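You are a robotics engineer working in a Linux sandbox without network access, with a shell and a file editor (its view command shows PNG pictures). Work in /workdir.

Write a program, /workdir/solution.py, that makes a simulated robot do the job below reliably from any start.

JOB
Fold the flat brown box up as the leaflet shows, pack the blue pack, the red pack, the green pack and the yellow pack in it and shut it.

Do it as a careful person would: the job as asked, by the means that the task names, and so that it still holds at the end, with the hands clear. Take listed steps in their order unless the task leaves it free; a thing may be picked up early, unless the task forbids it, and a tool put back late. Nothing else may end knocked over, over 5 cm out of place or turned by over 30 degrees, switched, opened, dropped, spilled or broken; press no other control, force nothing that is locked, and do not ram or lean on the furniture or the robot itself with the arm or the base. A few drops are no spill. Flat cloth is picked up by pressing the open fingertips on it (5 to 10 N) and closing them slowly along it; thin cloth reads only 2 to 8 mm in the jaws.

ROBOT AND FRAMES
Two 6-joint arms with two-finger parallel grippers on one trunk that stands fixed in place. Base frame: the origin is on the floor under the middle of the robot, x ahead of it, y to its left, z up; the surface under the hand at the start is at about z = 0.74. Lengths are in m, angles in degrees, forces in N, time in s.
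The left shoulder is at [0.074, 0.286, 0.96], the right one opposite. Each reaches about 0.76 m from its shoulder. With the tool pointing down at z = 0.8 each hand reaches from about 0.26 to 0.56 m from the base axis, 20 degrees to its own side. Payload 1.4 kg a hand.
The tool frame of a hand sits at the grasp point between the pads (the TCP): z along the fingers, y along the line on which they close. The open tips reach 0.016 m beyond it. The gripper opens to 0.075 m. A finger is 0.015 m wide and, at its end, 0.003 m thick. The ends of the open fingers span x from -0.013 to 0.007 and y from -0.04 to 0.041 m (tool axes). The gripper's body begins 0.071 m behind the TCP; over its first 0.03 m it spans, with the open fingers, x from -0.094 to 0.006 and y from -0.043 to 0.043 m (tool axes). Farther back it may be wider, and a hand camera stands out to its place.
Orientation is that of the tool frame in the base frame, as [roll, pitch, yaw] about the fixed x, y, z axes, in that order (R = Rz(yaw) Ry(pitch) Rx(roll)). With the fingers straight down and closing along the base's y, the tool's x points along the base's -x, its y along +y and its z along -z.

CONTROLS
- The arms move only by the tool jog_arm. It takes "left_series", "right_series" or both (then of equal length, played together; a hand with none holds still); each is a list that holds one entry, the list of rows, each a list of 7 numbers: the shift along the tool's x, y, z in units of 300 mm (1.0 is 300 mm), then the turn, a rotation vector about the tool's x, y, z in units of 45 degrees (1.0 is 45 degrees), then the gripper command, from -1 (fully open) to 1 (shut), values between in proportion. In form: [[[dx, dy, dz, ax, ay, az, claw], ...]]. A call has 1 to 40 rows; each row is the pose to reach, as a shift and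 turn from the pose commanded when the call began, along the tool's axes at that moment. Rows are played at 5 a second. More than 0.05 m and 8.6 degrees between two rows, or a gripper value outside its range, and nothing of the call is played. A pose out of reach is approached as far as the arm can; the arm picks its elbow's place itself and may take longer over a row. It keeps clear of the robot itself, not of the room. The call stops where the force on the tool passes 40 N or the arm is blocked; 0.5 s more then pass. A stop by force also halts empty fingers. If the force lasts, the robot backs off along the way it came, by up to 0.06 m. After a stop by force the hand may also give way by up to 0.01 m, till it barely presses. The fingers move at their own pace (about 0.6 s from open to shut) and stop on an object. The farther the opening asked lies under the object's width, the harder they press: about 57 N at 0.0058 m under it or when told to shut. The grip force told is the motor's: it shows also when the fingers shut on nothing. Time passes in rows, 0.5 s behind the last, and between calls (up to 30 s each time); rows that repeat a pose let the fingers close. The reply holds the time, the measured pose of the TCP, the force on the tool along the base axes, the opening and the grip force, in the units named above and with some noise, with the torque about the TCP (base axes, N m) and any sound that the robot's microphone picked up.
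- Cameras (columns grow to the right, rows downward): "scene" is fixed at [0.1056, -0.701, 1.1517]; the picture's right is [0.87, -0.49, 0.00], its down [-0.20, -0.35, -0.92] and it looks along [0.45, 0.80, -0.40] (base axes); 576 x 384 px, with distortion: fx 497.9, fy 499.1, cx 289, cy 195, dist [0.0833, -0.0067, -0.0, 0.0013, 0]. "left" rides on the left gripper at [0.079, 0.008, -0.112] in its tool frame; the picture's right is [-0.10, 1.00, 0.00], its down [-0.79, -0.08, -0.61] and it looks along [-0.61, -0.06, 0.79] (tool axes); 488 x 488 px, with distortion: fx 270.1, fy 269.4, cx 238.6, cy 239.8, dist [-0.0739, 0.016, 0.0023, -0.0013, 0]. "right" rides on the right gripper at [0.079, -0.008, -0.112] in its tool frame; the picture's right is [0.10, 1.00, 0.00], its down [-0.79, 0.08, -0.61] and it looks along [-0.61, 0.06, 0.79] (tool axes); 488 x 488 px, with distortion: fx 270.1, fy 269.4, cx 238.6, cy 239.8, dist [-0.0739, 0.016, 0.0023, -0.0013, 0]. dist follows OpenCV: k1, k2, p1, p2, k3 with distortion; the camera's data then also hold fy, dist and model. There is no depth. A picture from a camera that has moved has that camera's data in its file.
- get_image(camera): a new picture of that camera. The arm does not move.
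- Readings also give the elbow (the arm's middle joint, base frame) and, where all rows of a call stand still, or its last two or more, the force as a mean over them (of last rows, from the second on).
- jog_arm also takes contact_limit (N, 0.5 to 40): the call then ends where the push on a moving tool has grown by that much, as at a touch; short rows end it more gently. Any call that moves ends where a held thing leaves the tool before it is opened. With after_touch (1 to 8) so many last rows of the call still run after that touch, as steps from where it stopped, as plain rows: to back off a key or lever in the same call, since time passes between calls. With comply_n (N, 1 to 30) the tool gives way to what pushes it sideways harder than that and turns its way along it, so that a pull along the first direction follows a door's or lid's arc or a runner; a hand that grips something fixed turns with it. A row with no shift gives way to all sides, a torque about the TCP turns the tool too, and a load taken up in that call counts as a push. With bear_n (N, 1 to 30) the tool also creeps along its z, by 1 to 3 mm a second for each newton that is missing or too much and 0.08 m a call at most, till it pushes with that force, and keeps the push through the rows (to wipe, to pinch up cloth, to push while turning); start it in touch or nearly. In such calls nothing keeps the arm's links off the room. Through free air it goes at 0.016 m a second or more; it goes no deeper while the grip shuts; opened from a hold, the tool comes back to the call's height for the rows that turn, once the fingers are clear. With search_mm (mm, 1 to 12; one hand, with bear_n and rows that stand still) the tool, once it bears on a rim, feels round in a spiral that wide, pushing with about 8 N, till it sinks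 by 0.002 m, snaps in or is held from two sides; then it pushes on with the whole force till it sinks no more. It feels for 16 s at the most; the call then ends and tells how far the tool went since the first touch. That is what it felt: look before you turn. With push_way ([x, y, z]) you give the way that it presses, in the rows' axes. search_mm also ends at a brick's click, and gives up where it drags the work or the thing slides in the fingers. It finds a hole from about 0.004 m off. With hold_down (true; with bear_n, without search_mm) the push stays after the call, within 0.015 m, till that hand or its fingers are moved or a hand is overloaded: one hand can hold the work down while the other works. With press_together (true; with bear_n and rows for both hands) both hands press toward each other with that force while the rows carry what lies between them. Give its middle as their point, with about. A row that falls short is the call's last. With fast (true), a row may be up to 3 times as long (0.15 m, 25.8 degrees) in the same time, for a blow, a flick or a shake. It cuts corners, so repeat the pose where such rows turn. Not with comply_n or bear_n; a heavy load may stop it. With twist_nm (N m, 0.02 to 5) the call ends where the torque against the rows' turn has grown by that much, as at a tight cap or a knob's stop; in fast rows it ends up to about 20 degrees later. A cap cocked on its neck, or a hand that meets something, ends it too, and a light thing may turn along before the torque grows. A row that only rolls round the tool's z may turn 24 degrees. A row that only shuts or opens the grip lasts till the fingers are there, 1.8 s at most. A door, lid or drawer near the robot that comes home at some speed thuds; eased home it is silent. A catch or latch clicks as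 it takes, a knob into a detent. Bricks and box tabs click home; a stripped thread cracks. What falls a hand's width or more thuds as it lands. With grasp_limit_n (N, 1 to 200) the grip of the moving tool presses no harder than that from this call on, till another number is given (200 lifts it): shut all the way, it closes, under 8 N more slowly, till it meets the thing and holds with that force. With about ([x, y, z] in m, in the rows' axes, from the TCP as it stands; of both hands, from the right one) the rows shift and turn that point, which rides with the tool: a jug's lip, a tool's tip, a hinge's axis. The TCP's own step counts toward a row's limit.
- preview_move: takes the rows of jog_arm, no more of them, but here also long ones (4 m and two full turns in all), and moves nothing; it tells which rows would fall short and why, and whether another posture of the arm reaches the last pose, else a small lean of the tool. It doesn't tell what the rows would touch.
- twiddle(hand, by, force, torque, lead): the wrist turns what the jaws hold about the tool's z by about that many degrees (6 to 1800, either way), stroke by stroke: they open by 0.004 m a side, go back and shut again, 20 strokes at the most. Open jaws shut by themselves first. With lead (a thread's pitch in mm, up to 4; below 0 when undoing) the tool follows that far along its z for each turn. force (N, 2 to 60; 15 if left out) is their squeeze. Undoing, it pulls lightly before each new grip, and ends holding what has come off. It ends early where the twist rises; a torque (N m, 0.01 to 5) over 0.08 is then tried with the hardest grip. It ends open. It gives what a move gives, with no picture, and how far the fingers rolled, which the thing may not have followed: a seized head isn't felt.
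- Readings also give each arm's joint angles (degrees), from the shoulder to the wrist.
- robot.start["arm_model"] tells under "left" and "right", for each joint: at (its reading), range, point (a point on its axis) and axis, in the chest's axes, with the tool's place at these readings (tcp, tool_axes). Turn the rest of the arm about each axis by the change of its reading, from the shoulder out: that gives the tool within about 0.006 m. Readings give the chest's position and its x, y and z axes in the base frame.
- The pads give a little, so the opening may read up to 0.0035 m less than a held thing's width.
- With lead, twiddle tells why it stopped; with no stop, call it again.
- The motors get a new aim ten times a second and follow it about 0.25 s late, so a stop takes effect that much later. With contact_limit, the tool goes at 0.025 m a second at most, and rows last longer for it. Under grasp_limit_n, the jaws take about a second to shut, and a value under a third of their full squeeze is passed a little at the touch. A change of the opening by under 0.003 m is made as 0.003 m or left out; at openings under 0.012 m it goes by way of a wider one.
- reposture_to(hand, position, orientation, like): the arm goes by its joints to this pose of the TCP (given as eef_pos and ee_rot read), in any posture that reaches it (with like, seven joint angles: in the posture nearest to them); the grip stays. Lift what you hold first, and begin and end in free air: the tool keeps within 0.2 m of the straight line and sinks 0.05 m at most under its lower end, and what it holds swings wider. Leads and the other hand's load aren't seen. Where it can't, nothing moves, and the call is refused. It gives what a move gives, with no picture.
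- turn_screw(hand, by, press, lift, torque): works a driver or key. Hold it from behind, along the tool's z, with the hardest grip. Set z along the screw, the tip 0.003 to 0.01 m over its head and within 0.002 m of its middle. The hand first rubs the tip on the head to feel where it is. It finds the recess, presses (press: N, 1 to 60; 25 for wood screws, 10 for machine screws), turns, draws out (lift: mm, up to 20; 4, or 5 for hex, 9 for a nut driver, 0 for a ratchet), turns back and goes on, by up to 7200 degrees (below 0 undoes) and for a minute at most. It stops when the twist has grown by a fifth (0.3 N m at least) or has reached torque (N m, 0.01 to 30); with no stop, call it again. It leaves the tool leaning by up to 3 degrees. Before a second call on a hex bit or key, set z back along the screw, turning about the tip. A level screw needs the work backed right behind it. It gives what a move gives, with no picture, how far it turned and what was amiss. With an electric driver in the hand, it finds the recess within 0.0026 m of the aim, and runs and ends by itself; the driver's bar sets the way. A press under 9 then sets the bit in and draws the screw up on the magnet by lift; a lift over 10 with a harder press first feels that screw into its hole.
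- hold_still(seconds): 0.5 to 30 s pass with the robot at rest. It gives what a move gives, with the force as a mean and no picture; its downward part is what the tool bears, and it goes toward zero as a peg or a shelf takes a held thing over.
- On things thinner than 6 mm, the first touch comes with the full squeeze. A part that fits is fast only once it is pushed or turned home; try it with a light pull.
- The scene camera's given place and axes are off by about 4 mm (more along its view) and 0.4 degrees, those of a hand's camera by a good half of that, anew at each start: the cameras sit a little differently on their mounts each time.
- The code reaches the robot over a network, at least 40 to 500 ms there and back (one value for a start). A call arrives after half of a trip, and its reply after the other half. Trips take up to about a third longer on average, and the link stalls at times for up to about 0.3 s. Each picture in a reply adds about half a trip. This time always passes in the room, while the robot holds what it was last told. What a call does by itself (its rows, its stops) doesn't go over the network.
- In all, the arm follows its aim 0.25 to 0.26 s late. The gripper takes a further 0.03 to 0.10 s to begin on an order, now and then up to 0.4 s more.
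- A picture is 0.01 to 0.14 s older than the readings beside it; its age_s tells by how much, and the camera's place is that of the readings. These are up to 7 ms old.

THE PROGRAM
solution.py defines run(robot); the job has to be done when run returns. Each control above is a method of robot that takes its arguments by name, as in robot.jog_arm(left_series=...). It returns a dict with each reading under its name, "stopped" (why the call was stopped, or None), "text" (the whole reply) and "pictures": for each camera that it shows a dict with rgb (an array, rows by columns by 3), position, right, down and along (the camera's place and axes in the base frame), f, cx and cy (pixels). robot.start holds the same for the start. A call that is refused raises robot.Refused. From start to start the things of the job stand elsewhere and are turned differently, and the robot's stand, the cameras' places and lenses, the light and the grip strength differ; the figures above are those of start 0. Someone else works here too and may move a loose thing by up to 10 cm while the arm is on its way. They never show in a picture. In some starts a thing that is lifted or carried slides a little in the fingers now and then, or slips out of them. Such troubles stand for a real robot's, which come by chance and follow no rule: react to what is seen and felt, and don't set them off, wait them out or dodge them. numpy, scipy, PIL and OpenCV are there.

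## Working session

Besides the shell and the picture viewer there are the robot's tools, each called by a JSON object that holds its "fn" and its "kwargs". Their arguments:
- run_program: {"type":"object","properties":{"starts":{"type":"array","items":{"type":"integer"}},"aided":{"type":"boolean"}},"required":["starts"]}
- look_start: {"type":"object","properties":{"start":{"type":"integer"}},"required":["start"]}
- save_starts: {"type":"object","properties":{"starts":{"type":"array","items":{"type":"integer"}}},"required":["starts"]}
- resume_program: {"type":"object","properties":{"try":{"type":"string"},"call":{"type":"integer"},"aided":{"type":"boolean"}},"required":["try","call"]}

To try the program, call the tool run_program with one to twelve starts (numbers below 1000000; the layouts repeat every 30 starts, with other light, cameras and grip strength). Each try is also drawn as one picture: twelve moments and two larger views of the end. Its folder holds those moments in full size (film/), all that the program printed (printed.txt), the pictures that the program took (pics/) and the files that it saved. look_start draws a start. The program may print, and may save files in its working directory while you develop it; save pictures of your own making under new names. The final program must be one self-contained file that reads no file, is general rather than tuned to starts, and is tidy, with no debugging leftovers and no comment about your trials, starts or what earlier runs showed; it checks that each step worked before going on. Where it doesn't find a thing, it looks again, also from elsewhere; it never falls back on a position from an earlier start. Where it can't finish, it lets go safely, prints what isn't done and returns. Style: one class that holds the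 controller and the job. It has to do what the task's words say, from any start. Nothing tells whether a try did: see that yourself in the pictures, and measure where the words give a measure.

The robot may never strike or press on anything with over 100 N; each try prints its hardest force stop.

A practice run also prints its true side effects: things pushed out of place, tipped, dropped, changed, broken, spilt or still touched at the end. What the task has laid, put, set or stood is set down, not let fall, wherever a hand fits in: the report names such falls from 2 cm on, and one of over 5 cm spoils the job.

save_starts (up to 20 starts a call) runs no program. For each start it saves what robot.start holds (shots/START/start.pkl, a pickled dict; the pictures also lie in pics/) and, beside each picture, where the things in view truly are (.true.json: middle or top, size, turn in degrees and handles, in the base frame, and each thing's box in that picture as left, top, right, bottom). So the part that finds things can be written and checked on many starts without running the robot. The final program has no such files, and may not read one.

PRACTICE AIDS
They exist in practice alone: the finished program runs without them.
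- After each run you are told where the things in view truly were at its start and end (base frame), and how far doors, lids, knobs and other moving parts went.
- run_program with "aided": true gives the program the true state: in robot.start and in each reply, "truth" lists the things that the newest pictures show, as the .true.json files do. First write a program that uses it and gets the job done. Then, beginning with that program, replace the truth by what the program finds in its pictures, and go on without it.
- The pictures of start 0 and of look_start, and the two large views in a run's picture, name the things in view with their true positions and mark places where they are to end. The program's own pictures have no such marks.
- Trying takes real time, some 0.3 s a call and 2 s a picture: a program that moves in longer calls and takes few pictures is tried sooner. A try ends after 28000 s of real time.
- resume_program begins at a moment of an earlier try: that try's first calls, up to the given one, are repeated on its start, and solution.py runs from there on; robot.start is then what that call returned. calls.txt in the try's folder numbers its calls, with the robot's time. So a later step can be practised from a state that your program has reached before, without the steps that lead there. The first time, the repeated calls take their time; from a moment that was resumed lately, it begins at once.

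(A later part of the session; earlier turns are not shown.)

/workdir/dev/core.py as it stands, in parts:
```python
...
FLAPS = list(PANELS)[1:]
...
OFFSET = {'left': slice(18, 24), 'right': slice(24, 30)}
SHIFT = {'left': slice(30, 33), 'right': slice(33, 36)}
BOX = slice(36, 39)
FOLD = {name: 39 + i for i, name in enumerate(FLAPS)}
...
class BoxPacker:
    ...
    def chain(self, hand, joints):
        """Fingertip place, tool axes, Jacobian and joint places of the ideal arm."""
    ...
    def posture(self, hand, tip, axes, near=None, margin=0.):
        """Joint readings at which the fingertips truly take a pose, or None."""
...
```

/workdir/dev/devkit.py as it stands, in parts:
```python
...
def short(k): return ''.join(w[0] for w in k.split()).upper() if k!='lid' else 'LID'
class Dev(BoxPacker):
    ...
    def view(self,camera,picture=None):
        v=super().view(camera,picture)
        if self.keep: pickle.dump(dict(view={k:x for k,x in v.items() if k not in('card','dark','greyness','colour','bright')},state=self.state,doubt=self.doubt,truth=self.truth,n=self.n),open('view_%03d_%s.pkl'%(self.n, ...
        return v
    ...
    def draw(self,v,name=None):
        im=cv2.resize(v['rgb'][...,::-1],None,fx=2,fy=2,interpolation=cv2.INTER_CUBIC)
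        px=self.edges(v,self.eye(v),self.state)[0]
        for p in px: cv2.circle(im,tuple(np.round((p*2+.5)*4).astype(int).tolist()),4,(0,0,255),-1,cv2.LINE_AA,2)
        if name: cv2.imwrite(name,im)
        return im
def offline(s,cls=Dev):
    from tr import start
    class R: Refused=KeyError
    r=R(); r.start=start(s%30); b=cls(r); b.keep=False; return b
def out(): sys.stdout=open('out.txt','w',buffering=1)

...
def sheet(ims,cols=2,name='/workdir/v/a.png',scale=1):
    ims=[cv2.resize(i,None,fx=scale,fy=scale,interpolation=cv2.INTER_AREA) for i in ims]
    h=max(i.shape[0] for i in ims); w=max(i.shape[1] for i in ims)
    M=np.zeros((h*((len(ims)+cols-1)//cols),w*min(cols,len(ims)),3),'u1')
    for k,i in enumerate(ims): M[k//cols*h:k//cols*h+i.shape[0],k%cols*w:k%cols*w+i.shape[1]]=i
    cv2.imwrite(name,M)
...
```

```bash
cd /workdir; ./t 085_start1 '===== fold the ears' 60 140; echo; ./t 085_start21 '===== fold the ears' 60 140
```

```text
===== fold the ears in
swept 121 l tip [-46. 102.7 1.6] err [4.5 3.7 -3.7] F [-0. -1. 20.] w 25.1 N 0.1
 125 true 0.416 0.293 0 RFE -20 RS 88 LBE 38 RBE -20 LS 82 LFE -20
 est [0.98 0.91] [0.418 0.296] 0 LS 80 LFE -19 LBE 37 RS 88 RFE -20 RBE -20
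swept 129 l tip [-48.1 52.6 1.3] err [8.3 1.1 -5.4] F [1. -2. 18.] w 58.9 N 0.1
 133 true 0.416 0.295 0 RFE -20 RS 88 LBE 84 RBE -20 LS 77 LFE -20
 est [0.96 0.89] [0.417 0.298] 0 LS 74 LFE -19 LBE 83 RS 88 RFE -20 RBE -20
swept 136 l tip [-47.4 52.5 1.3] err [9. 0.9 -5.4] F [2. -2. 18.] w 59.3 N 0.1
 140 true 0.415 0.297 0 RFE -20 RS 88 LBE 86 RBE -20 LS 77 LFE -20
 est [0.97 0.89] [0.416 0.3 ] 0 LS 74 LFE -19 LBE 83 RS 88 RFE -20 RBE -20
swept 143 l tip [-47. 53.4 1.7] err [9.4 1.8 -5. ] F [2. -2. 18.] w 58.5 N 0.1
 147 true 0.414 0.298 0 RFE -20 RS 88 LBE 86 RBE -20 LS 77 LFE -20
 est [0.97 0.89] [0.415 0.302] 0 LS 74 LFE -18 LBE 85 RS 88 RFE -20 RBE -20
swept 151 l tip [49.8 117.5 5.7] err [-5.7 12. 0.2] F [-4. 1. 23.] w 28.5 N 0.4
 155 true 0.415 0.298 0 RFE -20 RS 87 LBE 86 RBE 35 LS 77 LFE -20
 est [0.8 0.83] [0.417 0.303] 0 LS 75 LFE -18 LBE 85 RS 86 RFE -20 RBE 35
swept 159 l tip [52.2 53.2 2.7] err [-4.2 1.7 -4. ] F [-4. -0. 23.] w 58.5 N 0.1
 163 true 0.418 0.300 0 RFE -20 RS 81 LBE 86 RBE 88 LS 77 LFE -20
 est [0.93 0.91] [0.419 0.306] 0 LS 75 LFE -19 LBE 84 RS 82 RFE -19 RBE 85
gripped 168 l tip [-97.7 2.1 13.6] err [0. 0. 0.] F [1. -0. 4.] w 2.3 N 31.0
 169 true 0.418 0.299 0 RS 81 LBE 86 RBE 88 LS 89 LFE -20
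slid 170 l tip [-94.9 0.7 18.5] err [0. 0. 0.] F [-1. 0. -1.] w 2.3 N 31.0
 173 true 0.421 0.299 0 RFE -20 RS 81 LBE 86 RBE 88 LS 88 LFE -20
 est [0.96 0.93] [0.422 0.302] 0 LS 88 LFE -20 LBE 84 RS 82 RFE -20 RBE 85
 TROUBLE 175 the left hand does not reach [0.366 0.196 0.745]
 179 true 0.421 0.299 0 RFE -20 RS 81 LBE 86 RBE 88 LS 88 LFE -20
 est [0.95 0.93] [0.423 0.302] 0 LS 86 LFE -21 LBE 83 RS 82 RFE -20 RBE 86
 TROUBLE 181 the left hand does not reach [0.367 0.195 0.745]
 185 true 0.421 0.299 0 RFE -20 RS 81 LBE 86 RBE 88 LS 88 LFE -20
 est [0.93 0.94] [0.423 0.301] 0 LS 86 LFE -21 LBE 83 RS 82 RFE -20 RBE 87
 TROUBLE 187 the left hand does not reach [0.367 0.195 0.745]
 191 true 0.421 0.299 0 RFE -20 RS 81 LBE 86 RBE 88 LS 88 LFE -20
 est [0.94 0.94] [0.423 0.302] 0 LS 86 LFE -21 LBE 82 RS 82 RFE -20 RBE 87
 TROUBLE 193 the left hand does not reach [0.367 0.195 0.745]
 197 true 0.421 0.299 0 RFE -20 RS 81 LBE 86 RBE 88 LS 88 LFE -20
 est [0.92 0.93] [0.423 0.302] 0 LS 86 LFE -21 LBE 82 RS 82 RFE -20 RBE 86
 TROUBLE 199 the left hand does not reach [0.367 0.195 0.745]
 203 true 0.421 0.299 0 RFE -20 RS 81 LBE 86 RBE 88 LS 88 LFE -20
 est [0.94 0.93] [0.423 0.302] 0 LS 86 LFE -21 LBE 81 RS 82 RFE -20 RBE 87
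 TROUBLE 205 the left hand does not reach [0.367 0.196 0.745]
 209 true 0.421 0.299 0 RFE -20 RS 81 LBE 86 RBE 88 LS 88 LFE -20
 est [0.95 0.93] [0.423 0.302] 0 LS 86 LFE -21 LBE 81 RS 82 RFE -20 RBE 87
Interrupted, as the left front ear does not stay folded in.
swept 217 l tip [-50.4 53.2 2. ] err [6. 1.7 -4.7] F [1. -2. 18.] w 58.5 N 0.1
 221 true 0.421 0.300 0 RFE -20 RS 81 LBE 88 RBE 88 LS 77 LFE -20
 est [0.97 0.89] [0.422 0.304] 0 LS 76 LFE -19 LBE 87 RS 82 RFE -20 RBE 88
gripped 226 l tip [-98.2 0.8 13.9] err [0. 0. 0.] F [0. 0. 4.] w 2.3 N 31.1
 227 true 0.419 0.300 0 RS 81 LBE 88 RBE 88 LS 90 LFE -20
slid 228 l tip [-94.6 0.1 18.5] err [0. 0. 0.] F [0. 0. -1.] w 2.3 N 31.9
 231 true 0.423 0.299 0 RFE -20 RS 81 LBE 88 RBE 88 LS 88 LFE -20
 est [0.95 0.94] [0.424 0.302] 0 LS 88 LFE -20 LBE 87 RS 82 RFE -20 RBE 88
 TROUBLE 233 the left hand does not reach [0.368 0.197 0.745]
 237 true 0.423 0.299 0 RFE -20 RS 81 LBE 88 RBE 88 LS 88 LFE -20
 est [0.97 0.94] [0.425 0.302] 0 LS 86 LFE -21 LBE 87 RS 82 RFE -20 RBE 87
 TROUBLE 239 the left hand does not reach [0.368 0.195 0.745]
 243 true 0.423 0.299 0 RFE -20 RS 81 LBE 88 RBE 88 LS 88 LFE -20
 est [0.94 0.94] [0.425 0.302] 0 LS 86 LFE -21 LBE 87 RS 82 RFE -20 RBE 86
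 TROUBLE 245 the left hand does not reach [0.368 0.195 0.745]
 249 true 0.423 0.299 0 RFE -20 RS 81 LBE 88 RBE 88 LS 88 LFE -20
 est [0.96 0.94] [0.425 0.302] 0 LS 86 LFE -21 LBE 87 RS 82 RFE -20 RBE 86

===== fold the ears in
gripped 149 l tip [-57.3 -0.1 6.6] err [0. 0. 0.] F [-0. 1. 0.] w 2.3 N 30.2
 150 true 0.489 0.292 0 1 LBE -33 LS 80 LFE -33 RS 80
slid 151 l tip [-115.8 9.9 6. ] err [0. 0. 0.] F [1. -2. -1.] w 2.3 N 30.0
 154 true 0.430 0.299 -1 LBE -31 LS 88 LFE -30 RS 80
 est [0.92 0.96] [0.432 0.299] -1 LS 87 LFE -29 RS 80
swept 157 l tip [-43.1 105.2 -1.7] err [7.3 6.2 -7. ] F [-1. 0. 23.] w 25.4 N 0.1
 161 true 0.429 0.299 -1 LBE -31 LS 88 LFE -30 RS 80
 est [0.89 0.96] [0.431 0.299] -1 LS 88 LFE -28 LBE -29 RS 80
 TROUBLE 163 the left hand does not reach [0.37 0.413 0.745]
 167 true 0.431 0.301 -2 LBE -25 LS 88 LFE -30 RS 80
 est [0.96 0.97] [0.433 0.301] -2 LS 86 LFE -29 LBE -23 RS 81
 TROUBLE 169 the left hand does not reach [0.38 0.41 0.745]
 173 true 0.434 0.303 -4 LBE -25 LS 88 LFE -30 RS 80
 est [0.98 0.99] [0.437 0.303] -3 LS 88 LFE -29 LBE -25 RS 81
 TROUBLE 175 the left hand does not reach [0.384 0.415 0.745]
 179 true 0.436 0.304 -5 LBE -25 LS 88 LFE -30 RS 80
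 est [0.98 0.97] [0.439 0.304] -4 LS 88 LFE -29 LBE -23 RS 81
 TROUBLE 181 the left hand does not reach [0.39 0.415 0.745]
 185 true 0.439 0.306 -6 LBE -25 LS 88 LFE -30 RS 80
 est [0.96 0.97] [0.442 0.306] -6 LS 88 LFE -29 LBE -23 RS 80
swept 189 l tip [-58.6 113.9 -3.2] err [-1.5 6.9 -8.7] F [-2. 4. 26.] w 28.9 N 0.0
 193 true 0.439 0.306 -6 LBE 31 LS 85 LFE -30 RS 80
 est [0.91 0.97] [0.442 0.306] -6 LS 84 LFE -30 LBE 29 RS 81
Interrupted, as the left back ear does not stay folded in.
gripped 203 l tip [-63.6 5.3 4.4] err [0. 0. 0.] F [-0. -0. 1.] w 2.3 N 29.8
 204 true 0.475 0.297 -8 LBE 31 LS 82 LFE -30 RS 80
slid 205 l tip [-94.5 -10.6 10.2] err [0. 0. 0.] F [1. 0. -2.] w 2.3 N 30.0
 208 true 0.441 0.298 -1 LBE 31 LS 86 LFE -30 RS 80
 est [0.97 0.98] [0.444 0.298] -1 LS 86 LFE -29 LBE 29 RS 80
swept 211 l tip [-44. 104.1 -2.1] err [6.4 5. -7.4] F [-0. 0. 22.] w 25.7 N 0.1
 215 true 0.440 0.299 -1 LBE 40 LS 84 LFE -30 RS 80
 est [0.96 1. ] [0.443 0.298] -1 LS 82 LFE -29 LBE 39 RS 80
swept 219 l tip [-45.5 55.8 -2.1] err [10.9 4.3 -8.8] F [1. -1. 21.] w 58.9 N 0.0
 223 true 0.439 0.300 -1 LBE 83 LS 80 LFE -30 RS 80
 est [0.97 1.01] [0.442 0.299] -1 LS 79 LFE -29 LBE 81 RS 80
swept 226 l tip [-46.1 53.9 -1.3] err [10.3 2.3 -8. ] F [1. -2. 21.] w 58.5 N 0.0
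 230 true 0.438 0.301 -1 LBE 87 LS 80 LFE -30 RS 80
 est [0.97 1. ] [0.441 0.301] -1 LS 79 LFE -28 LBE 85 RS 80
swept 233 l tip [56.7 104. -1.5] err [5.2 4.5 -6.7] F [-3. -1. 22.] w 26.9 N 0.0
 237 true 0.439 0.301 -1 LBE 87 LS 80 LFE -30 RBE 38 RS 77
 est [0.86 0.93] [0.443 0.3 ] -1 LS 78 LFE -28 LBE 85 RS 78 RBE 37
swept 241 l tip [57.2 52.7 -0. ] err [0.8 1.2 -6.7] F [-3. -0. 22.] w 58.1 N 0.0
 245 true 0.441 0.302 -1 LBE 87 LS 80 LFE -30 RBE 92 RS 65
 est [0.89 1. ] [0.445 0.302] -1 LS 78 LFE -28 LBE 85 RS 67 RBE 91
gripped 250 l tip [-63. 0.4 6.1] err [0. 0. 0.] F [-0. -0. 0.] w 2.3 N 27.6
 251 true 0.478 0.296 -3 LBE 87 LS 82 LFE -30 RBE 92 RS 65
slid 252 l tip [-108.6 1.1 6.5] err [0. 0. 0.] F [1. -0. -1.] w 2.3 N 27.7
 255 true 0.431 0.301 -1 LBE 87 LS 88 LFE -30 RBE 92 RS 65
 est [0.95 0.96] [0.433 0.301] 0 LS 88 LFE -29 LBE 85 RS 64 RBE 91
 TROUBLE 257 the left hand does not reach [0.369 0.189 0.745]
 261 true 0.431 0.301 0 LBE 87 LS 88 LFE -28 RBE 92 RS 65
 est [0.92 0.97] [0.433 0.3 ] 0 LS 88 LFE -29 LBE 85 RS 65 RBE 91
 TROUBLE 263 the left hand does not reach [0.37 0.188 0.745]
 267 true 0.432 0.301 0 LBE 87 LS 88 LFE -27 RBE 92 RS 65
 est [0.94 0.99] [0.434 0.3 ] 0 LS 88 LFE -29 LBE 85 RS 64 RBE 91
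 TROUBLE 269 the left hand does not reach [0.372 0.188 0.745]
 273 true 0.432 0.301 0 LBE 87 LS 88 LFE -27 RBE 92 RS 65
 est [0.9 0.98] [0.434 0.3 ] 0 LS 88 LFE -29 LBE 85 RS 64 RBE 91
 TROUBLE 275 the left hand does not reach [0.372 0.188 0.745]
```

```bash
cd /workdir; sed -n '/===== fold the sides/,/===== fold the ears/p' runs/085_start21/out.txt | grep -v ' est ' | sed -e 's/  */ /g' | cut -c1-260
```

```text
===== fold the sides up
 call 24 stopped in row 2 (left hand): the held thing left the tool; the commanded pose is now the measured one ['stopped in row 2 (left hand): the held thing left the tool; the commanded pose is now the measured one']
top 26 l tip [-92.4 7. -1.9] err [ 3.3 7. -22.8] rot [ 1.4 -0.2 -1. ] F [ 0. -1. 24.] w 0.0 N 32.3
 27 true 0.529 0.225 21 LS 19
 call 28 stopped in row 1 (left hand): the force on the tool passed its limit at 40 N (the readings are from after the stop); the commanded pose is now the measured one ['stopped in row 1 (left hand): the force on the tool passed its limit at 40 N (the reading
 TROUBLE 28 a move was cut short: stopped in row 1 (left hand): the force on the tool passed its limit at 40 N (the readings are from after the stop); the commanded pose is now the measured one
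 31 true 0.536 0.230 22 LS 18
top 35 l tip [-93.6 7.6 12.1] err [ 0.2 7.6 -8.8] rot [ 1.8 1.8 -0.7] F [-5. -1. 29.] w 47.2 N 10.3
 36 true 0.535 0.230 22 LS 76
 39 true 0.535 0.230 22 LS 41
top 43 l tip [-77.7 7.4 3.2] err [ 7.1 7.4 -17.8] rot [ 1.6 -0. -0.1] F [-3. -1. 26.] w 9.7 N 13.8
 44 true 0.533 0.229 22 LBE -17 LS 144 LFE -17
 47 true 0.537 0.229 22 LS 81
half 49 l tip [-57. 1. 8.3] err [12.7 1. -7.9] rot [ 2.3 -1.9 -0.7] F [-2. -2. 28.] w 55.4 N 0.0
closed 50 l tip [-52.7 1.3 5.1] err [ 7.6 1.3 -7.1] rot [ 1.8 -0.8 -0.8] F [-5. -2. 28.] w 37.1 N 9.0
flat 51 l tip [-53.7 1.8 5.5] err [ 7.5 1.8 -4.2] rot [-0.2 -0.9 0.7] F [-1. -1. 26.] w 36.3 N 5.2
flat 52 l tip [-53.6 1.3 6.5] err [ 8.2 1.3 -0.7] rot [-0.2 -1.3 1. ] F [-2. 0. 28.] w 35.9 N 3.0
 55 true 0.537 0.229 22 LBE -33 LS 91 LFE -33
gripped 60 l tip [-86.6 -3.3 5.7] err [0. 0. 0.] rot [0. 0. 0.] F [-2. 0. 3.] w 2.3 N 33.7
 61 true 0.547 0.233 22 LBE -33 LS 87 LFE -33
slid 62 l tip [-160.1 144.3 6.7] err [0. 0. 0.] rot [0. 0. 0.] F [ 1. -0. -1.] w 2.3 N 33.0
 65 true 0.432 0.302 -1 LBE -33 LS 88 LFE -33
top 79 l tip [ 70.4 -0.3 -11.5] err [-25.2 -0.3 -30.7] rot [-0.7 5.3 -0.2] F [-1. -1. 25.] w 0.0 N 43.9
 80 true 0.434 0.302 -1 LS 88
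 83 true 0.437 0.302 -1 LBE -33 LS 88 LFE -33
top 87 l tip [ 71.7 1.2 -11.6] err [-23.9 1.2 -30.8] rot [-0.5 5. -0.1] F [-1. -0. 25.] w 0.0 N 10.9
 88 true 0.438 0.301 0 LS 88
 91 true 0.440 0.301 0 LBE -33 LS 88 LFE -33
top 95 l tip [ 71.9 1.2 -11.8] err [-23.7 1.2 -31. ] rot [-0.8 5.1 -0.2] F [ 0. -0. 24.] w 0.0 N 16.3
 96 true 0.442 0.301 0 LS 88
 99 true 0.444 0.301 0 LBE -33 LS 88 LFE -33
top 103 l tip [ 71.4 1. -11.7] err [-24.2 1. -30.9] rot [-0.8 5.4 -0.2] F [ 0. -1. 24.] w 0.0 N 0.1
 104 true 0.445 0.300 0 LS 88
 107 true 0.448 0.300 1 LBE -33 LS 88 LFE -33
top 110 l tip [ 70.8 0.4 -11.9] err [-24.9 0.4 -31.1] rot [-0.7 5.3 -0.3] F [-1. -1. 25.] w 0.0 N 0.0
 111 true 0.450 0.299 1 LS 88
 114 true 0.453 0.300 1 LBE -33 LS 88 LFE -33
top 117 l tip [ 75. 1.4 -11.4] err [-20.6 1.4 -30.6] rot [-0.8 4.7 -0.6] F [-1. -1. 25.] w 0.8 N 0.0
 118 true 0.453 0.299 1 LS 88 RS 20
 121 true 0.456 0.299 2 LBE -33 LS 88 LFE -33 RS 20
top 124 l tip [89.8 -1.6 0.2] err [ -3.1 -1.6 -19. ] rot [-1.3 1. -0.9] F [ 5. 0. 21.] w 39.0 N 14.6
 125 true 0.445 0.299 1 LS 88 RS 60
 128 true 0.448 0.299 1 LBE -33 LS 88 LFE -33 RS 31
top 132 l tip [78.4 -0.4 -5.6] err [-11. -0.4 -24.8] rot [-0.9 2.5 -0.4] F [ 3. 1. 21.] w 3.1 N 10.9
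 133 true 0.448 0.299 1 LS 88 RS 128
 136 true 0.448 0.299 1 LBE -33 LS 88 LFE -33 RS 71
half 138 l tip [66.4 1.1 2.1] err [ -3.2 1.1 -12.4] rot [-0.5 0.9 -0.2] F [ 0. -0. 26.] w 58.1 N 0.0
closed 139 l tip [57.7 1.3 -3.8] err [ 1.7 1.3 -12.3] rot [-0.7 -0.5 0.1] F [ 1. -0. 23.] w 27.7 N 4.2
flat 140 l tip [60.9 2.1 -6.1] err [ 4.2 2.1 -12.8] rot [ 0.6 -0.1 0.2] F [-1. -1. 27.] w 27.7 N 5.3
flat 141 l tip [66.4 2.1 -7.7] err [ 9.3 2.1 -12.6] rot [ 0.6 -1. -0.2] F [-1. -1. 26.] w 27.7 N 4.8
 144 true 0.447 0.299 1 LBE -33 LS 88 LFE -33 RS 81
MARK 144 DONE fold the sides up t 335.6
===== fold the ears in
```

```bash
cd /workdir; ./t 085_start26 '===== lock the front' 75 130 'est'
```

```text
===== lock the front wall
gripped 226 l tip [94.8 -0.4 19.6] err [0. 0. 0.] F [1. -1. 3.] w 2.3 N 31.3
 227 true 0.421 0.291 -2 LFE 76 LBE 89 LS 85 RBE 87 RFE 75 RS 89
slid 228 l tip [95.5 -1. 19.8] err [0. 0. 0.] F [-2. 0. 1.] w 2.3 N 31.4
 231 true 0.422 0.290 -2 LFE 76 LBE 89 LS 85 RBE 87 RFE 75 RS 82
top 236 l tip [-19.2 -129.8 14.3] err [2.8 -8.3 -4.9] F [-2. -7. 26.] w 50.0 N 7.9
 237 true 0.422 0.291 -2 LFE 76 LBE 89 LS 85 RBE 87 IW 38 WT 15 RFE 75 RS 82
 240 true 0.422 0.292 -2 LFE 76 LBE 89 LS 85 RBE 87 IW 17 WT 7 RFE 75 RS 82
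gripped 245 l tip [-101.8 1.1 17.3] err [0. 0. 0.] F [0. -1. 2.] w 2.3 N 31.9
 246 true 0.416 0.291 -3 LFE 76 LBE 89 LS 91 RBE 87 IW 17 WT 7 RFE 75
slid 247 l tip [-84.4 -112.8 19.4] err [0. 0. 0.] F [-1. 0. -1.] w 2.3 N 31.0
 250 true 0.430 0.180 -1 LFE 76 LBE 89 LS 85 RBE 87 IW 17 WT 7 RFE 75 RS 82
MARK 261 before roll t 561.3
pinned 263 l tip [-15.6 26.4 2.9] err [-3.6 1.4 -4.1] F [-3. 3. 28.] w 39.6 N 0.0
down 265 r tip [-54.7 -186.5 2.2] err [0. 0. 0.] F [-1. -1. 1.] w 1.9 N 0.1
lifted 266 r tip [-49.1 -78.7 67.7] err [1.9 3.8 3.7] F [-0. -4. 2.] w 49.8 N 0.0
 267 true 0.428 0.181 -2 LFE 86 LBE 89 LS 78 RBE 87 IW 33 FW 76 WT 19 RFE 85 RS 76
roll 6 268 r tip [-52.4 -82.4 48.7] err [-1.4 -6.9 -8.4] F [-1. -3. 5.] w 49.8 N 0.7
roll 3 269 r tip [-52.2 -81.9 46.3] err [-1.2 -10. -3. ] F [-1. -5. 6.] w 49.7 N 0.0
roll 3 270 r tip [-52.4 -78.5 46.2] err [-1.4 -8.9 4.8] F [-3. -6. 8.] w 43.6 N 0.1
roll 4 271 r tip [-52.7 -78.4 44.3] err [-1.7 -11. 10. ] F [-3. -6. 12.] w 37.6 N 0.0
roll 7 272 r tip [-52.9 -79.5 43.1] err [-1.9 -10.1 8.8] F [-2. -2. 14.] w 37.6 N 0.4
roll 10 273 r tip [-54. -81.2 42.1] err [-3. -9.8 7.8] F [-1. -1. 15.] w 37.7 N 0.4
roll 12 274 r tip [-56.1 -75.6 43. ] err [-5.1 -9.8 14.2] F [-3. -4. 21.] w 28.1 N 0.0
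roll 15 275 r tip [-58.3 -78.3 40.4] err [-7.3 -10.5 11.6] F [-2. -1. 22.] w 28.2 N 0.8
roll 15 276 r tip [-57.8 -78.8 40.4] err [-6.8 -9. 11.6] F [-2. -1. 21.] w 28.2 N 0.5
roll 15 277 r tip [-56. -73.8 43. ] err [-5. -4.8 19.7] F [-4. -3. 25.] w 20.1 N 0.0
roll 15 278 r tip [-58.4 -75.2 41.7] err [-7.3 -4.2 18.4] F [-2. -0. 22.] w 20.2 N 0.2
roll 15 279 r tip [-58.4 -76.1 41.4] err [-7.3 -3.2 18.1] F [-3. 0. 22.] w 20.2 N 0.3
 TROUBLE 279 the inner wall is stuck on the ears
 286 true 0.424 0.227 -10 LFE 76 LBE 88 LS 72 RBE 87 IW 19 FW 55 WT 8 RFE 75 RS 71
gripped 291 l tip [-100.1 1.6 17.5] err [0. 0. 0.] F [0. 0. 2.] w 2.3 N 30.5
 292 true 0.420 0.227 -11 LFE 88 LBE 88 LS 90 RBE 87 IW 19 FW 53 WT 8 RFE 75
slid 293 l tip [-98.5 -0.5 20.6] err [0. 0. 0.] F [-0. 0. -1.] w 2.3 N 30.9
 296 true 0.423 0.226 -10 LFE 84 LBE 88 LS 85 RBE 87 IW 19 FW 53 WT 8 RFE 75 RS 71
gripped 301 l tip [93.9 1. 19.4] err [0. 0. 0.] F [-1. 0. 2.] w 2.3 N 29.1
 302 true 0.416 0.227 -10 LFE 83 LBE 88 RBE 87 IW 19 FW 52 WT 8 RFE 87 RS 90
slid 303 l tip [96.6 0.4 20.7] err [0. 0. 0.] F [-2. 1. 0.] w 2.3 N 29.1
 306 true 0.419 0.226 -10 LFE 83 LBE 88 LS 84 RBE 87 IW 19 FW 52 WT 8 RFE 81 RS 82
gripped 311 l tip [-101.8 1.2 17.5] err [0. 0. 0.] F [0. 1. 2.] w 2.3 N 31.8
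 312 true 0.412 0.228 -10 LFE 87 LBE 88 LS 90 RBE 87 IW 19 FW 51 WT 8 RFE 80
slid 313 l tip [-79.3 -57. 19.3] err [0. 0. 0.] F [-0. 1. -0.] w 2.3 N 31.7
 316 true 0.426 0.183 -1 LFE 83 LBE 88 LS 85 RBE 87 IW 19 FW 51 WT 8 RFE 80 RS 82
MARK 316 before roll t 659.3
pinned 318 l tip [-16.4 24.8 3. ] err [-4.4 -0.2 -4. ] F [-4. 2. 27.] w 39.8 N 0.1
down 320 r tip [-53.7 -185.5 2. ] err [0. 0. 0.] F [-1. -0. 1.] w 3.2 N 0.1
lifted 321 r tip [-55.2 -84.4 59.1] err [-4.2 -2. -4.9] F [-0. -3. 1.] w 50.0 N 0.1
 322 true 0.427 0.182 -1 LFE 89 LBE 88 LS 83 RBE 87 IW 20 FW 86 WT 10 RFE 88 RS 79
roll 6 323 r tip [-58.1 -90.3 40.1] err [-7.1 -14.8 -16.9] F [-1. -3. 4.] w 50.0 N 0.0
roll 3 324 r tip [-57.1 -86.5 41.7] err [-6.1 -14.5 -7.6] F [-2. -5. 6.] w 47.0 N 0.1
roll 3 325 r tip [-57.7 -84.5 43.1] err [-6.7 -14.8 1.6] F [-4. -7. 9.] w 43.8 N 0.1
roll 3 326 r tip [-58.6 -81.5 44.5] err [-7.6 -14.1 10.2] F [-5. -7. 13.] w 37.6 N 0.1
roll 7 327 r tip [-58.9 -81.9 43.7] err [-7.9 -12.5 9.4] F [-3. -3. 15.] w 37.8 N 0.1
roll 9 328 r tip [-59.8 -82.2 43.1] err [-8.8 -10.8 8.8] F [-2. -2. 16.] w 34.9 N 0.5
roll 12 329 r tip [-61. -78.2 44. ] err [-10. -12.4 15.2] F [-4. -5. 23.] w 27.8 N 0.1
roll 15 330 r tip [-64.1 -81.1 41.3] err [-13.1 -13.2 12.5] F [-3. -1. 23.] w 28.1 N 0.3
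roll 15 331 r tip [-63.9 -81.4 41.5] err [-12.9 -11.6 12.7] F [-3. -1. 22.] w 28.1 N 0.5
 TROUBLE 331 the inner wall is stuck on the ears
 338 true 0.434 0.235 -8 LFE 81 LBE 88 LS 81 RBE 87 IW 19 FW 54 WT 8 RFE 79 RS 78
gripped 343 l tip [94.4 -0. 18.4] err [0. 0. 0.] F [1. 1. 2.] w 2.3 N 31.5
 344 true 0.430 0.236 -9 LFE 81 LBE 88 RBE 87 IW 19 FW 53 WT 8 RFE 87 RS 90
slid 345 l tip [94.2 0. 18.4] err [0. 0. 0.] F [-3. 0. -0.] w 2.3 N 32.2
 348 true 0.430 0.236 -9 LFE 81 LBE 88 LS 81 RBE 87 IW 19 FW 53 WT 8 RFE 81 RS 82
gripped 352 l tip [-101.5 0.7 16.5] err [0. 0. 0.] F [-0. -0. 2.] w 2.3 N 31.5
 353 true 0.423 0.236 -9 LFE 88 LBE 88 LS 91 RBE 87 IW 19 FW 52 WT 8 RFE 81
slid 354 l tip [-91.2 -65.9 19.3] err [0. 0. 0.] F [-1. 1. 0.] w 2.3 N 31.8
 357 true 0.426 0.183 -1 LFE 83 LBE 88 LS 85 RBE 87 IW 19 FW 52 WT 8 RFE 81 RS 82
MARK 357 before roll t 737.6
pinned 359 l tip [-15.8 24.3 3. ] err [-3.8 -0.7 -4. ] F [-4. 4. 26.] w 39.5 N 0.1
down 361 r tip [-55.2 -184.6 2.9] err [0. 0. 0.] F [0. -1. 1.] w 2.3 N 0.1
lifted 362 r tip [-55.3 -85.4 59.3] err [-4.3 -3. -4.8] F [-1. -3. 0.] w 50.2 N 0.0
 363 true 0.426 0.183 -1 LFE 88 LBE 88 LS 83 RBE 87 IW 20 FW 84 WT 10 RFE 88 RS 79
roll 6 364 r tip [-60.2 -92.8 40.1] err [-9.2 -17.4 -16.9] F [-1. -3. 4.] w 50.2 N 0.1
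roll 3 365 r tip [-59.3 -86.3 42. ] err [-8.3 -14.4 -7.2] F [-2. -5. 5.] w 47.1 N 0.0
roll 3 366 r tip [-60.1 -84.5 43.2] err [-9.1 -14.8 1.7] F [-4. -7. 10.] w 43.9 N 0.1
```

```bash
cd /workdir; for d in runs/08[145]_start*; do r=$(basename $d); echo "## $r"; ./t $r '===== lock the front' 400 300 'est' | sed '/===== fold the wings/,$d' | awk '/^lifted/{n=0; l=$0; sub(/ w .*/,"",l); getline; s=""; for(i=1;i<=NF;i++) if($i=="FW"||$i=="IW"||$i=="WT") s=s" "$i" "$(i+1); printf "%s %s |", substr(l,14), s; next} /^roll/{n++; if(n<=3){match($0,/err \[[^]]*\]/); split(substr($0,RSTART+5,RLENGTH-6),a," "); printf " (%.0f %.0f)", a[2],a[3]}} /^squeezed/{print " OK n="n} /TROUBLE/{print " " $3,$4,$5,$6,$7}' | head -5; done
```

```text
## 081_start1
## 081_start12
tip [-49.8 -83.7 63.9] err [6.2 -1.3 -0.2] F [-1. -2. 3.]  IW 34 WT 11 FW 90 | (-4 0) (-3 3) (-4 8) OK n=10
 a move was cut short:
tip [-57.9 -43.5 59.5] err [-1.9 -0.1 1.3] F [-1. -6. 0.]  IW 64 WT 31 FW 87 | (-4 -10) (5 2) (1 -3) OK n=5
## 081_start17
 the left side is not
 the right side is not
 the left side is not
tip [-51.9 -82.1 66.4] err [4.1 0.4 2.4] F [-1. -4. 2.]  IW 31 WT 15 FW 84 | (-2 1) (1 3) (2 4) OK n=10
## 081_start23
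tip [-52.2 -84.8 64.8] err [3.8 -2.4 0.8] F [-0. -3. 3.]  IW 35 WT 13 FW 83 | (-1 -1) (1 3) (2 4) OK n=9
## 081_start26
tip [-53.5 -78. 69. ] err [2.5 4.5 5. ] F [-1. -3. 2.]  IW 39 FW 72 WT 17 | (-2 -3) (1 3) (5 8) a move was cut short:
 the left side is not
 the right side is not
 the left side is not
 the left side is not
## 081_start3
## 084_start1
tip [-47.3 -86.1 63. ] err [3.7 -3.7 -1. ] F [0. -4. 2.]  IW 35 WT 14 FW 84 | (-5 -3) (-3 -1) (-3 -0) OK n=7
## 084_start26
tip [-50.5 -78.2 67.4] err [0.5 4.2 3.4] F [-0. -3. 3.]  IW 37 FW 73 WT 19 | (-2 -4) (1 2) (4 7) the inner wall is stuck
tip [-50.5 -76.2 66.4] err [0.5 6.2 2.4] F [-0. -2. 2.]  IW 35 FW 67 WT 32 | (-4 -9) (-1 -2) (6 5) OK n=7
## 084_start3
tip [-45.7 -82.9 66.7] err [5.3 -0.4 2.7] F [0. -3. 2.]  IW 31 WT 16 FW 84 | (-1 1) (-1 5) (0 4) OK n=7
## 084_start36
tip [-47.8 -78.9 66.7] err [3.2 3.6 2.6] F [-0. -2. 1.]  FW 86 WT 13 IW 36 | (6 -1) (6 3) (4 3) OK n=9
## 084_start40
tip [-46.9 -83.8 64.1] err [4.1 -1.3 0.1] F [-1. -3. 2.]  IW 34 WT 13 FW 85 | (-1 -1) (1 4) (2 7) OK n=9
## 084_start44
tip [-47.8 -80.1 66.1] err [3.2 2.4 2.1] F [-1. -3. 1.]  IW 32 WT 15 FW 86 | (0 2) (2 5) (2 2) OK n=9
## 084_start49
tip [-45.8 -83.2 64.3] err [5.2 -0.7 0.2] F [0. -4. 1.]  IW 34 WT 14 FW 84 | (-2 -2) (-3 4) (-3 8) OK n=10
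## 084_start54
tip [-46.1 -82.7 65.5] err [4.9 -0.3 1.5] F [-0. -2. 1.]  IW 28 WT 18 FW 84 | (-2 -1) (-0 2) (0 9) the inner wall is stuck
tip [-48. -78.8 65.9] err [3. 3.7 1.8] F [-1. -2. 1.]  IW 26 WT 35 FW 78 | (0 -3) (4 2) (9 6) OK n=7
## 085_start1
## 085_start13
tip [-46.8 -83. 65.6] err [4.2 -0.5 1.6] F [-1. -4. 3.]  IW 38 WT 13 FW 85 | (-0 -0) (2 4) (2 3) OK n=8
## 085_start18
tip [-47.8 -81.2 66.1] err [3.2 1.3 2. ] F [-1. -3. 1.]  FW 84 WT 16 IW 36 | (2 -0) (4 4) (4 2) OK n=7
## 085_start21
## 085_start22
tip [-47.6 -84.2 63.6] err [3.4 -1.7 -0.5] F [-0. -3. 2.]  IW 34 WT 13 FW 85 | (-1 -2) (-1 4) (-1 6) OK n=9
## 085_start26
tip [-49.1 -78.7 67.7] err [1.9 3.8 3.7] F [-0. -4. 2.]  IW 33 FW 76 WT 19 | (-7 -8) (-10 -3) (-9 5) the inner wall is stuck
tip [-55.2 -84.4 59.1] err [-4.2 -2. -4.9] F [-0. -3. 1.]  IW 20 FW 86 WT 10 | (-15 -17) (-14 -8) (-15 2) the inner wall is stuck
tip [-55.3 -85.4 59.3] err [-4.3 -3. -4.8] F [-1. -3. 0.]  IW 20 FW 84 WT 10 | (-17 -17) (-14 -7) (-15 2) the inner wall is stuck
tip [-55.6 -85.5 59.2] err [-4.6 -3.1 -4.8] F [-1. -3. 1.]  IW 20 FW 84 WT 10 | (-19 -17) (-16 -8) (-15 2) the inner wall is stuck
tip [-55.2 -85.3 59.2] err [-4.2 -2.8 -4.8] F [-0. -3. -0.]  IW 20 FW 85 WT 10 | (-15 -17) (-15 -8) (-15 2) the inner wall is stuck
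## 085_start3
tip [-47.3 -81.1 67. ] err [3.7 1.4 2.9] F [-1. -3. 2.]  IW 24 WT 18 FW 89 | (-1 -0) (-1 5) (-1 4) OK n=9
## 085_start9
tip [-46.7 -80.7 66.9] err [4.3 1.8 2.9] F [-1. -2. 1.]  IW 36 WT 12 FW 86 | (-1 1) (2 3) (1 4) OK n=9
```

```bash
cd /workdir; ls runs/085_start26/pics | sed -n '1,3p;60,100p' | tr '\n' ' '; cat runs/085_start26/pics/$(ls runs/085_start26/pics | grep right.json | tail -1) | head -40 | tr -d '\n ' | cut -c1-900; echo; grep -n -A1 '^lifted' runs/085_start26/out.txt | head -3 | cut -c1-200; cat dev/tr.py | head -30
```

```text
000_left.json 000_left.png 000_right.json 087_left.png 090_left.json 090_left.png 091_scene.json 091_scene.png 098_left.json 098_left.png 101_left.json 101_left.png 102_scene.json 102_scene.png 109_left.json 109_left.png 111_left.json 111_left.png 112_scene.json 112_scene.png 120_left.json 120_left.png 121_scene.json 121_scene.png 126_left.json 126_left.png 130_left.json 130_left.png 131_scene.json 131_scene.png 138_left.json 138_left.png 139_scene.json 139_scene.png 147_left.json 147_left.png 148_scene.json 148_scene.png 154_left.json 154_left.png 158_left.json 158_left.png 159_scene.json 159_scene.png {"position":[0.2299,0.0633,0.8874],"right":[-0.0498,0.8728,0.4855],"down":[0.4317,-0.4195,0.7985],"along":[0.9006,0.2494,-0.356],"f":270.1,"cx":238.6,"cy":239.8,"fy":269.4,"dist":[-0.0739,0.016,0.0023,-0.0013,0],"model":"radial","age_s":0.107}

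120:lifted 266 r tip [-49.1 -78.7  67.7] err [1.9 3.8 3.7] rot [ 1.2 -0.6  0.2] F [-0. -4.  2.] w 49.8 N 0.0
121-    267 true 0.428 0.181 -2  LFE 86 LBE 89 LS 78 RBE 87 IW 33 FW 76 WT 19 RFE 85 RS 76
--
import json, numpy as np, pickle
def truth(s):
    d={}
    for c in ['scene','left','right']:
        for t in json.load(open(f'/workdir/shots/{s}/pics/000_{c}.true.json'))['things']:
            d.setdefault(t['name'],t)
    return d
def start(s): return pickle.load(open(f'/workdir/shots/{s}/start.pkl','rb'))
```

```bash
cd /workdir/dev; cat > p34.py <<'E'
from devkit import *
import json,sys
ims=[]
LONG={short(k):k for k in FLAPS}
for r in sys.argv[1].split(','):
    d='/workdir/runs/'+r; s=int(r.split('start')[1]); b=offline(s); st=b.robot.start
    L=open(d+'/out.txt').read().split('\n')
    i=next(i for i,l in enumerate(L) if l.startswith('lifted')); n=int(L[i].split()[1])
    mk=max(int(l.split()[1]) for l in L[:i] if 'before roll' in l)
    M=pickle.load(open(d+'/mark_%03d.pkl'%mk,'rb')); b.state=M['state'].copy(); b.arm=M['arm']; b.doubt=M['doubt']
    f=[f for k in range(n+1,n+12) for f in glob.glob(d+'/pics/%03d_right.json'%k)][0]
    pic=json.load(open(f)); pic['rgb']=cv2.imread(f[:-4]+'png')[...,::-1].copy()
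    v0=pickle.load(open(glob.glob(d+'/view_*_right.pkl')[0],'rb'))['view']
    t0,A0=b.chain('right',v0['joints'])[:2]; C0=np.c_[v0['right'],v0['down'],v0['along']]
    C=np.c_[pic['right'],pic['down'],pic['along']]; A=Rotation.from_matrix(C@(A0.T@C0).T).as_matrix(); tip=np.array(pic['position'])-A@(A0.T@(np.array(v0['position'])-t0))
    sv=b.state.copy(); b.state[OFFSET['right']]=0; b.state[SHIFT['right']]=0; j=b.posture('right',tip,A); b.state=sv
    v=BoxPacker.view(b,'scene',pic); v.update(camera='right',joints=j,play=np.zeros(6))
    T=L[i+1].split(); k=[q for q,w in enumerate(T) if w in LONG]
    for q in k: b.state[FOLD[LONG[T[q]]]]=np.radians(float(T[q+1]))
    print(r,'est box',b.state[BOX],'true',T[2:5])
    ims.append(b.draw(v))
sheet(ims,3,scale=.5)
E
python3 p34.py 085_start26,084_start26,085_start9,085_start3,084_start54,085_start22
```

```text
Traceback (most recent call last):
  File "/workdir/dev/p34.py", line 11, in <module>
    f=[f for k in range(n+1,n+12) for f in glob.glob(d+'/pics/%03d_right.json'%k)][0]
      ~~~~~~~~~~~~~~~~~~~~~~~~~~~~~~~~~~~~~~~~~~~~~~~~~~~~~~~~~~~~~~~~~~~~~~~~~~~~^^^
IndexError: list index out of range
```

View /workdir/v/a.png

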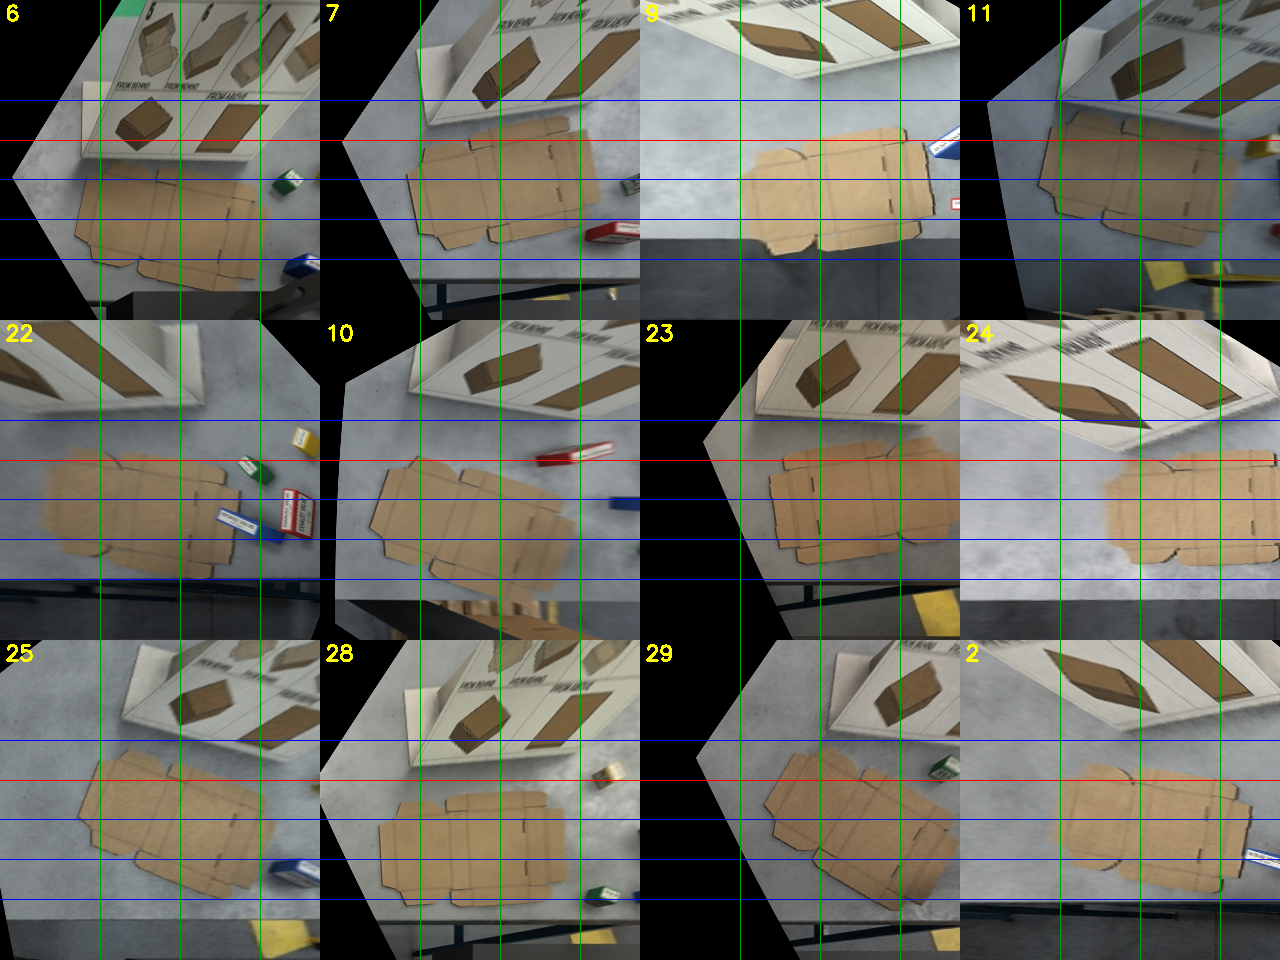

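```bash
cd /workdir; ls runs/085_start26/pics | grep png | tr '\n' ' ' | sed 's/.png//g;s/_left/l/g;s/_scene/s/g;s/_right/R/g'; ./cn 085_start26 267
```

```text
000l 000R 000s 004R 006R 009R 011R 012s 016l 018l 021l 023l 024s 032l 035l 036s 042l 045l 046s 055l 056s 063l 067l 068s 070l 073l 075l 078l 079s 087l 090l 091s 098l 101l 102s 109l 111l 112s 120l 121s 126l 130l 131s 138l 139s 147l 148s 154l 158l 159s 166l 167s 175l 176s 182l 185l 186s 193l 194s 201l 202s 208l 211l 212s 218l 221l 222s 228l 229s 236l 237s 240R 242R 246R 251R 258l 261l 262s 268l 270l 271s 277l 280l 281s 284R 286R 288R 290R 291s 298R 317l 318s 324l 327l 328s 334l 337l 338s 344l 347l 348s 354R 370l 371s 377l 380l 381s 386l 389l 390s 396R 412l 413s 419l 422l 423s 429l 432l 433s 439R 455l 456s 460l 461s 467l 470l 471s 477l 480l 481s 487R 503l 504s 510l 513l 514s 520l 523l 524s 530R 545l 546s 552l 555l 556s 562l 565l 566s 572R 587l 588s 594l 597l 598s 604l 607l 608s 614R 629l 630s 634l 635s 638l 639s 267 579.5 s get_image
```

```bash
cd /workdir/dev; sed -i "s|    f=\[f for k in range.*|    f=[f for f in sorted(glob.glob(d+'/pics/*_right.json')) if np.dot(json.load(open(f))['along'],[.9,.25,-.356])>.97][0]|" p34.py; python3 p34.py 085_start26,084_start26,085_start9,085_start3,084_start54,085_start22
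```

```text
085_start26 est box [ 0.4333  0.1894 -0.0133] true ['0.428', '0.181', '-2']
084_start26 est box [ 0.433   0.1911 -0.0081] true ['0.427', '0.183', '-1']
085_start9 est box [0.4346 0.1905 0.0031] true ['0.435', '0.190', '0']
085_start3 est box [0.4328 0.1935 6.2762] true ['0.431', '0.194', '-1']
084_start54 est box [ 0.4331  0.1909 -0.0102] true ['0.431', '0.193', '-1']
085_start22 est box [0.43   0.1951 6.2554] true ['0.430', '0.188', '-2']
```

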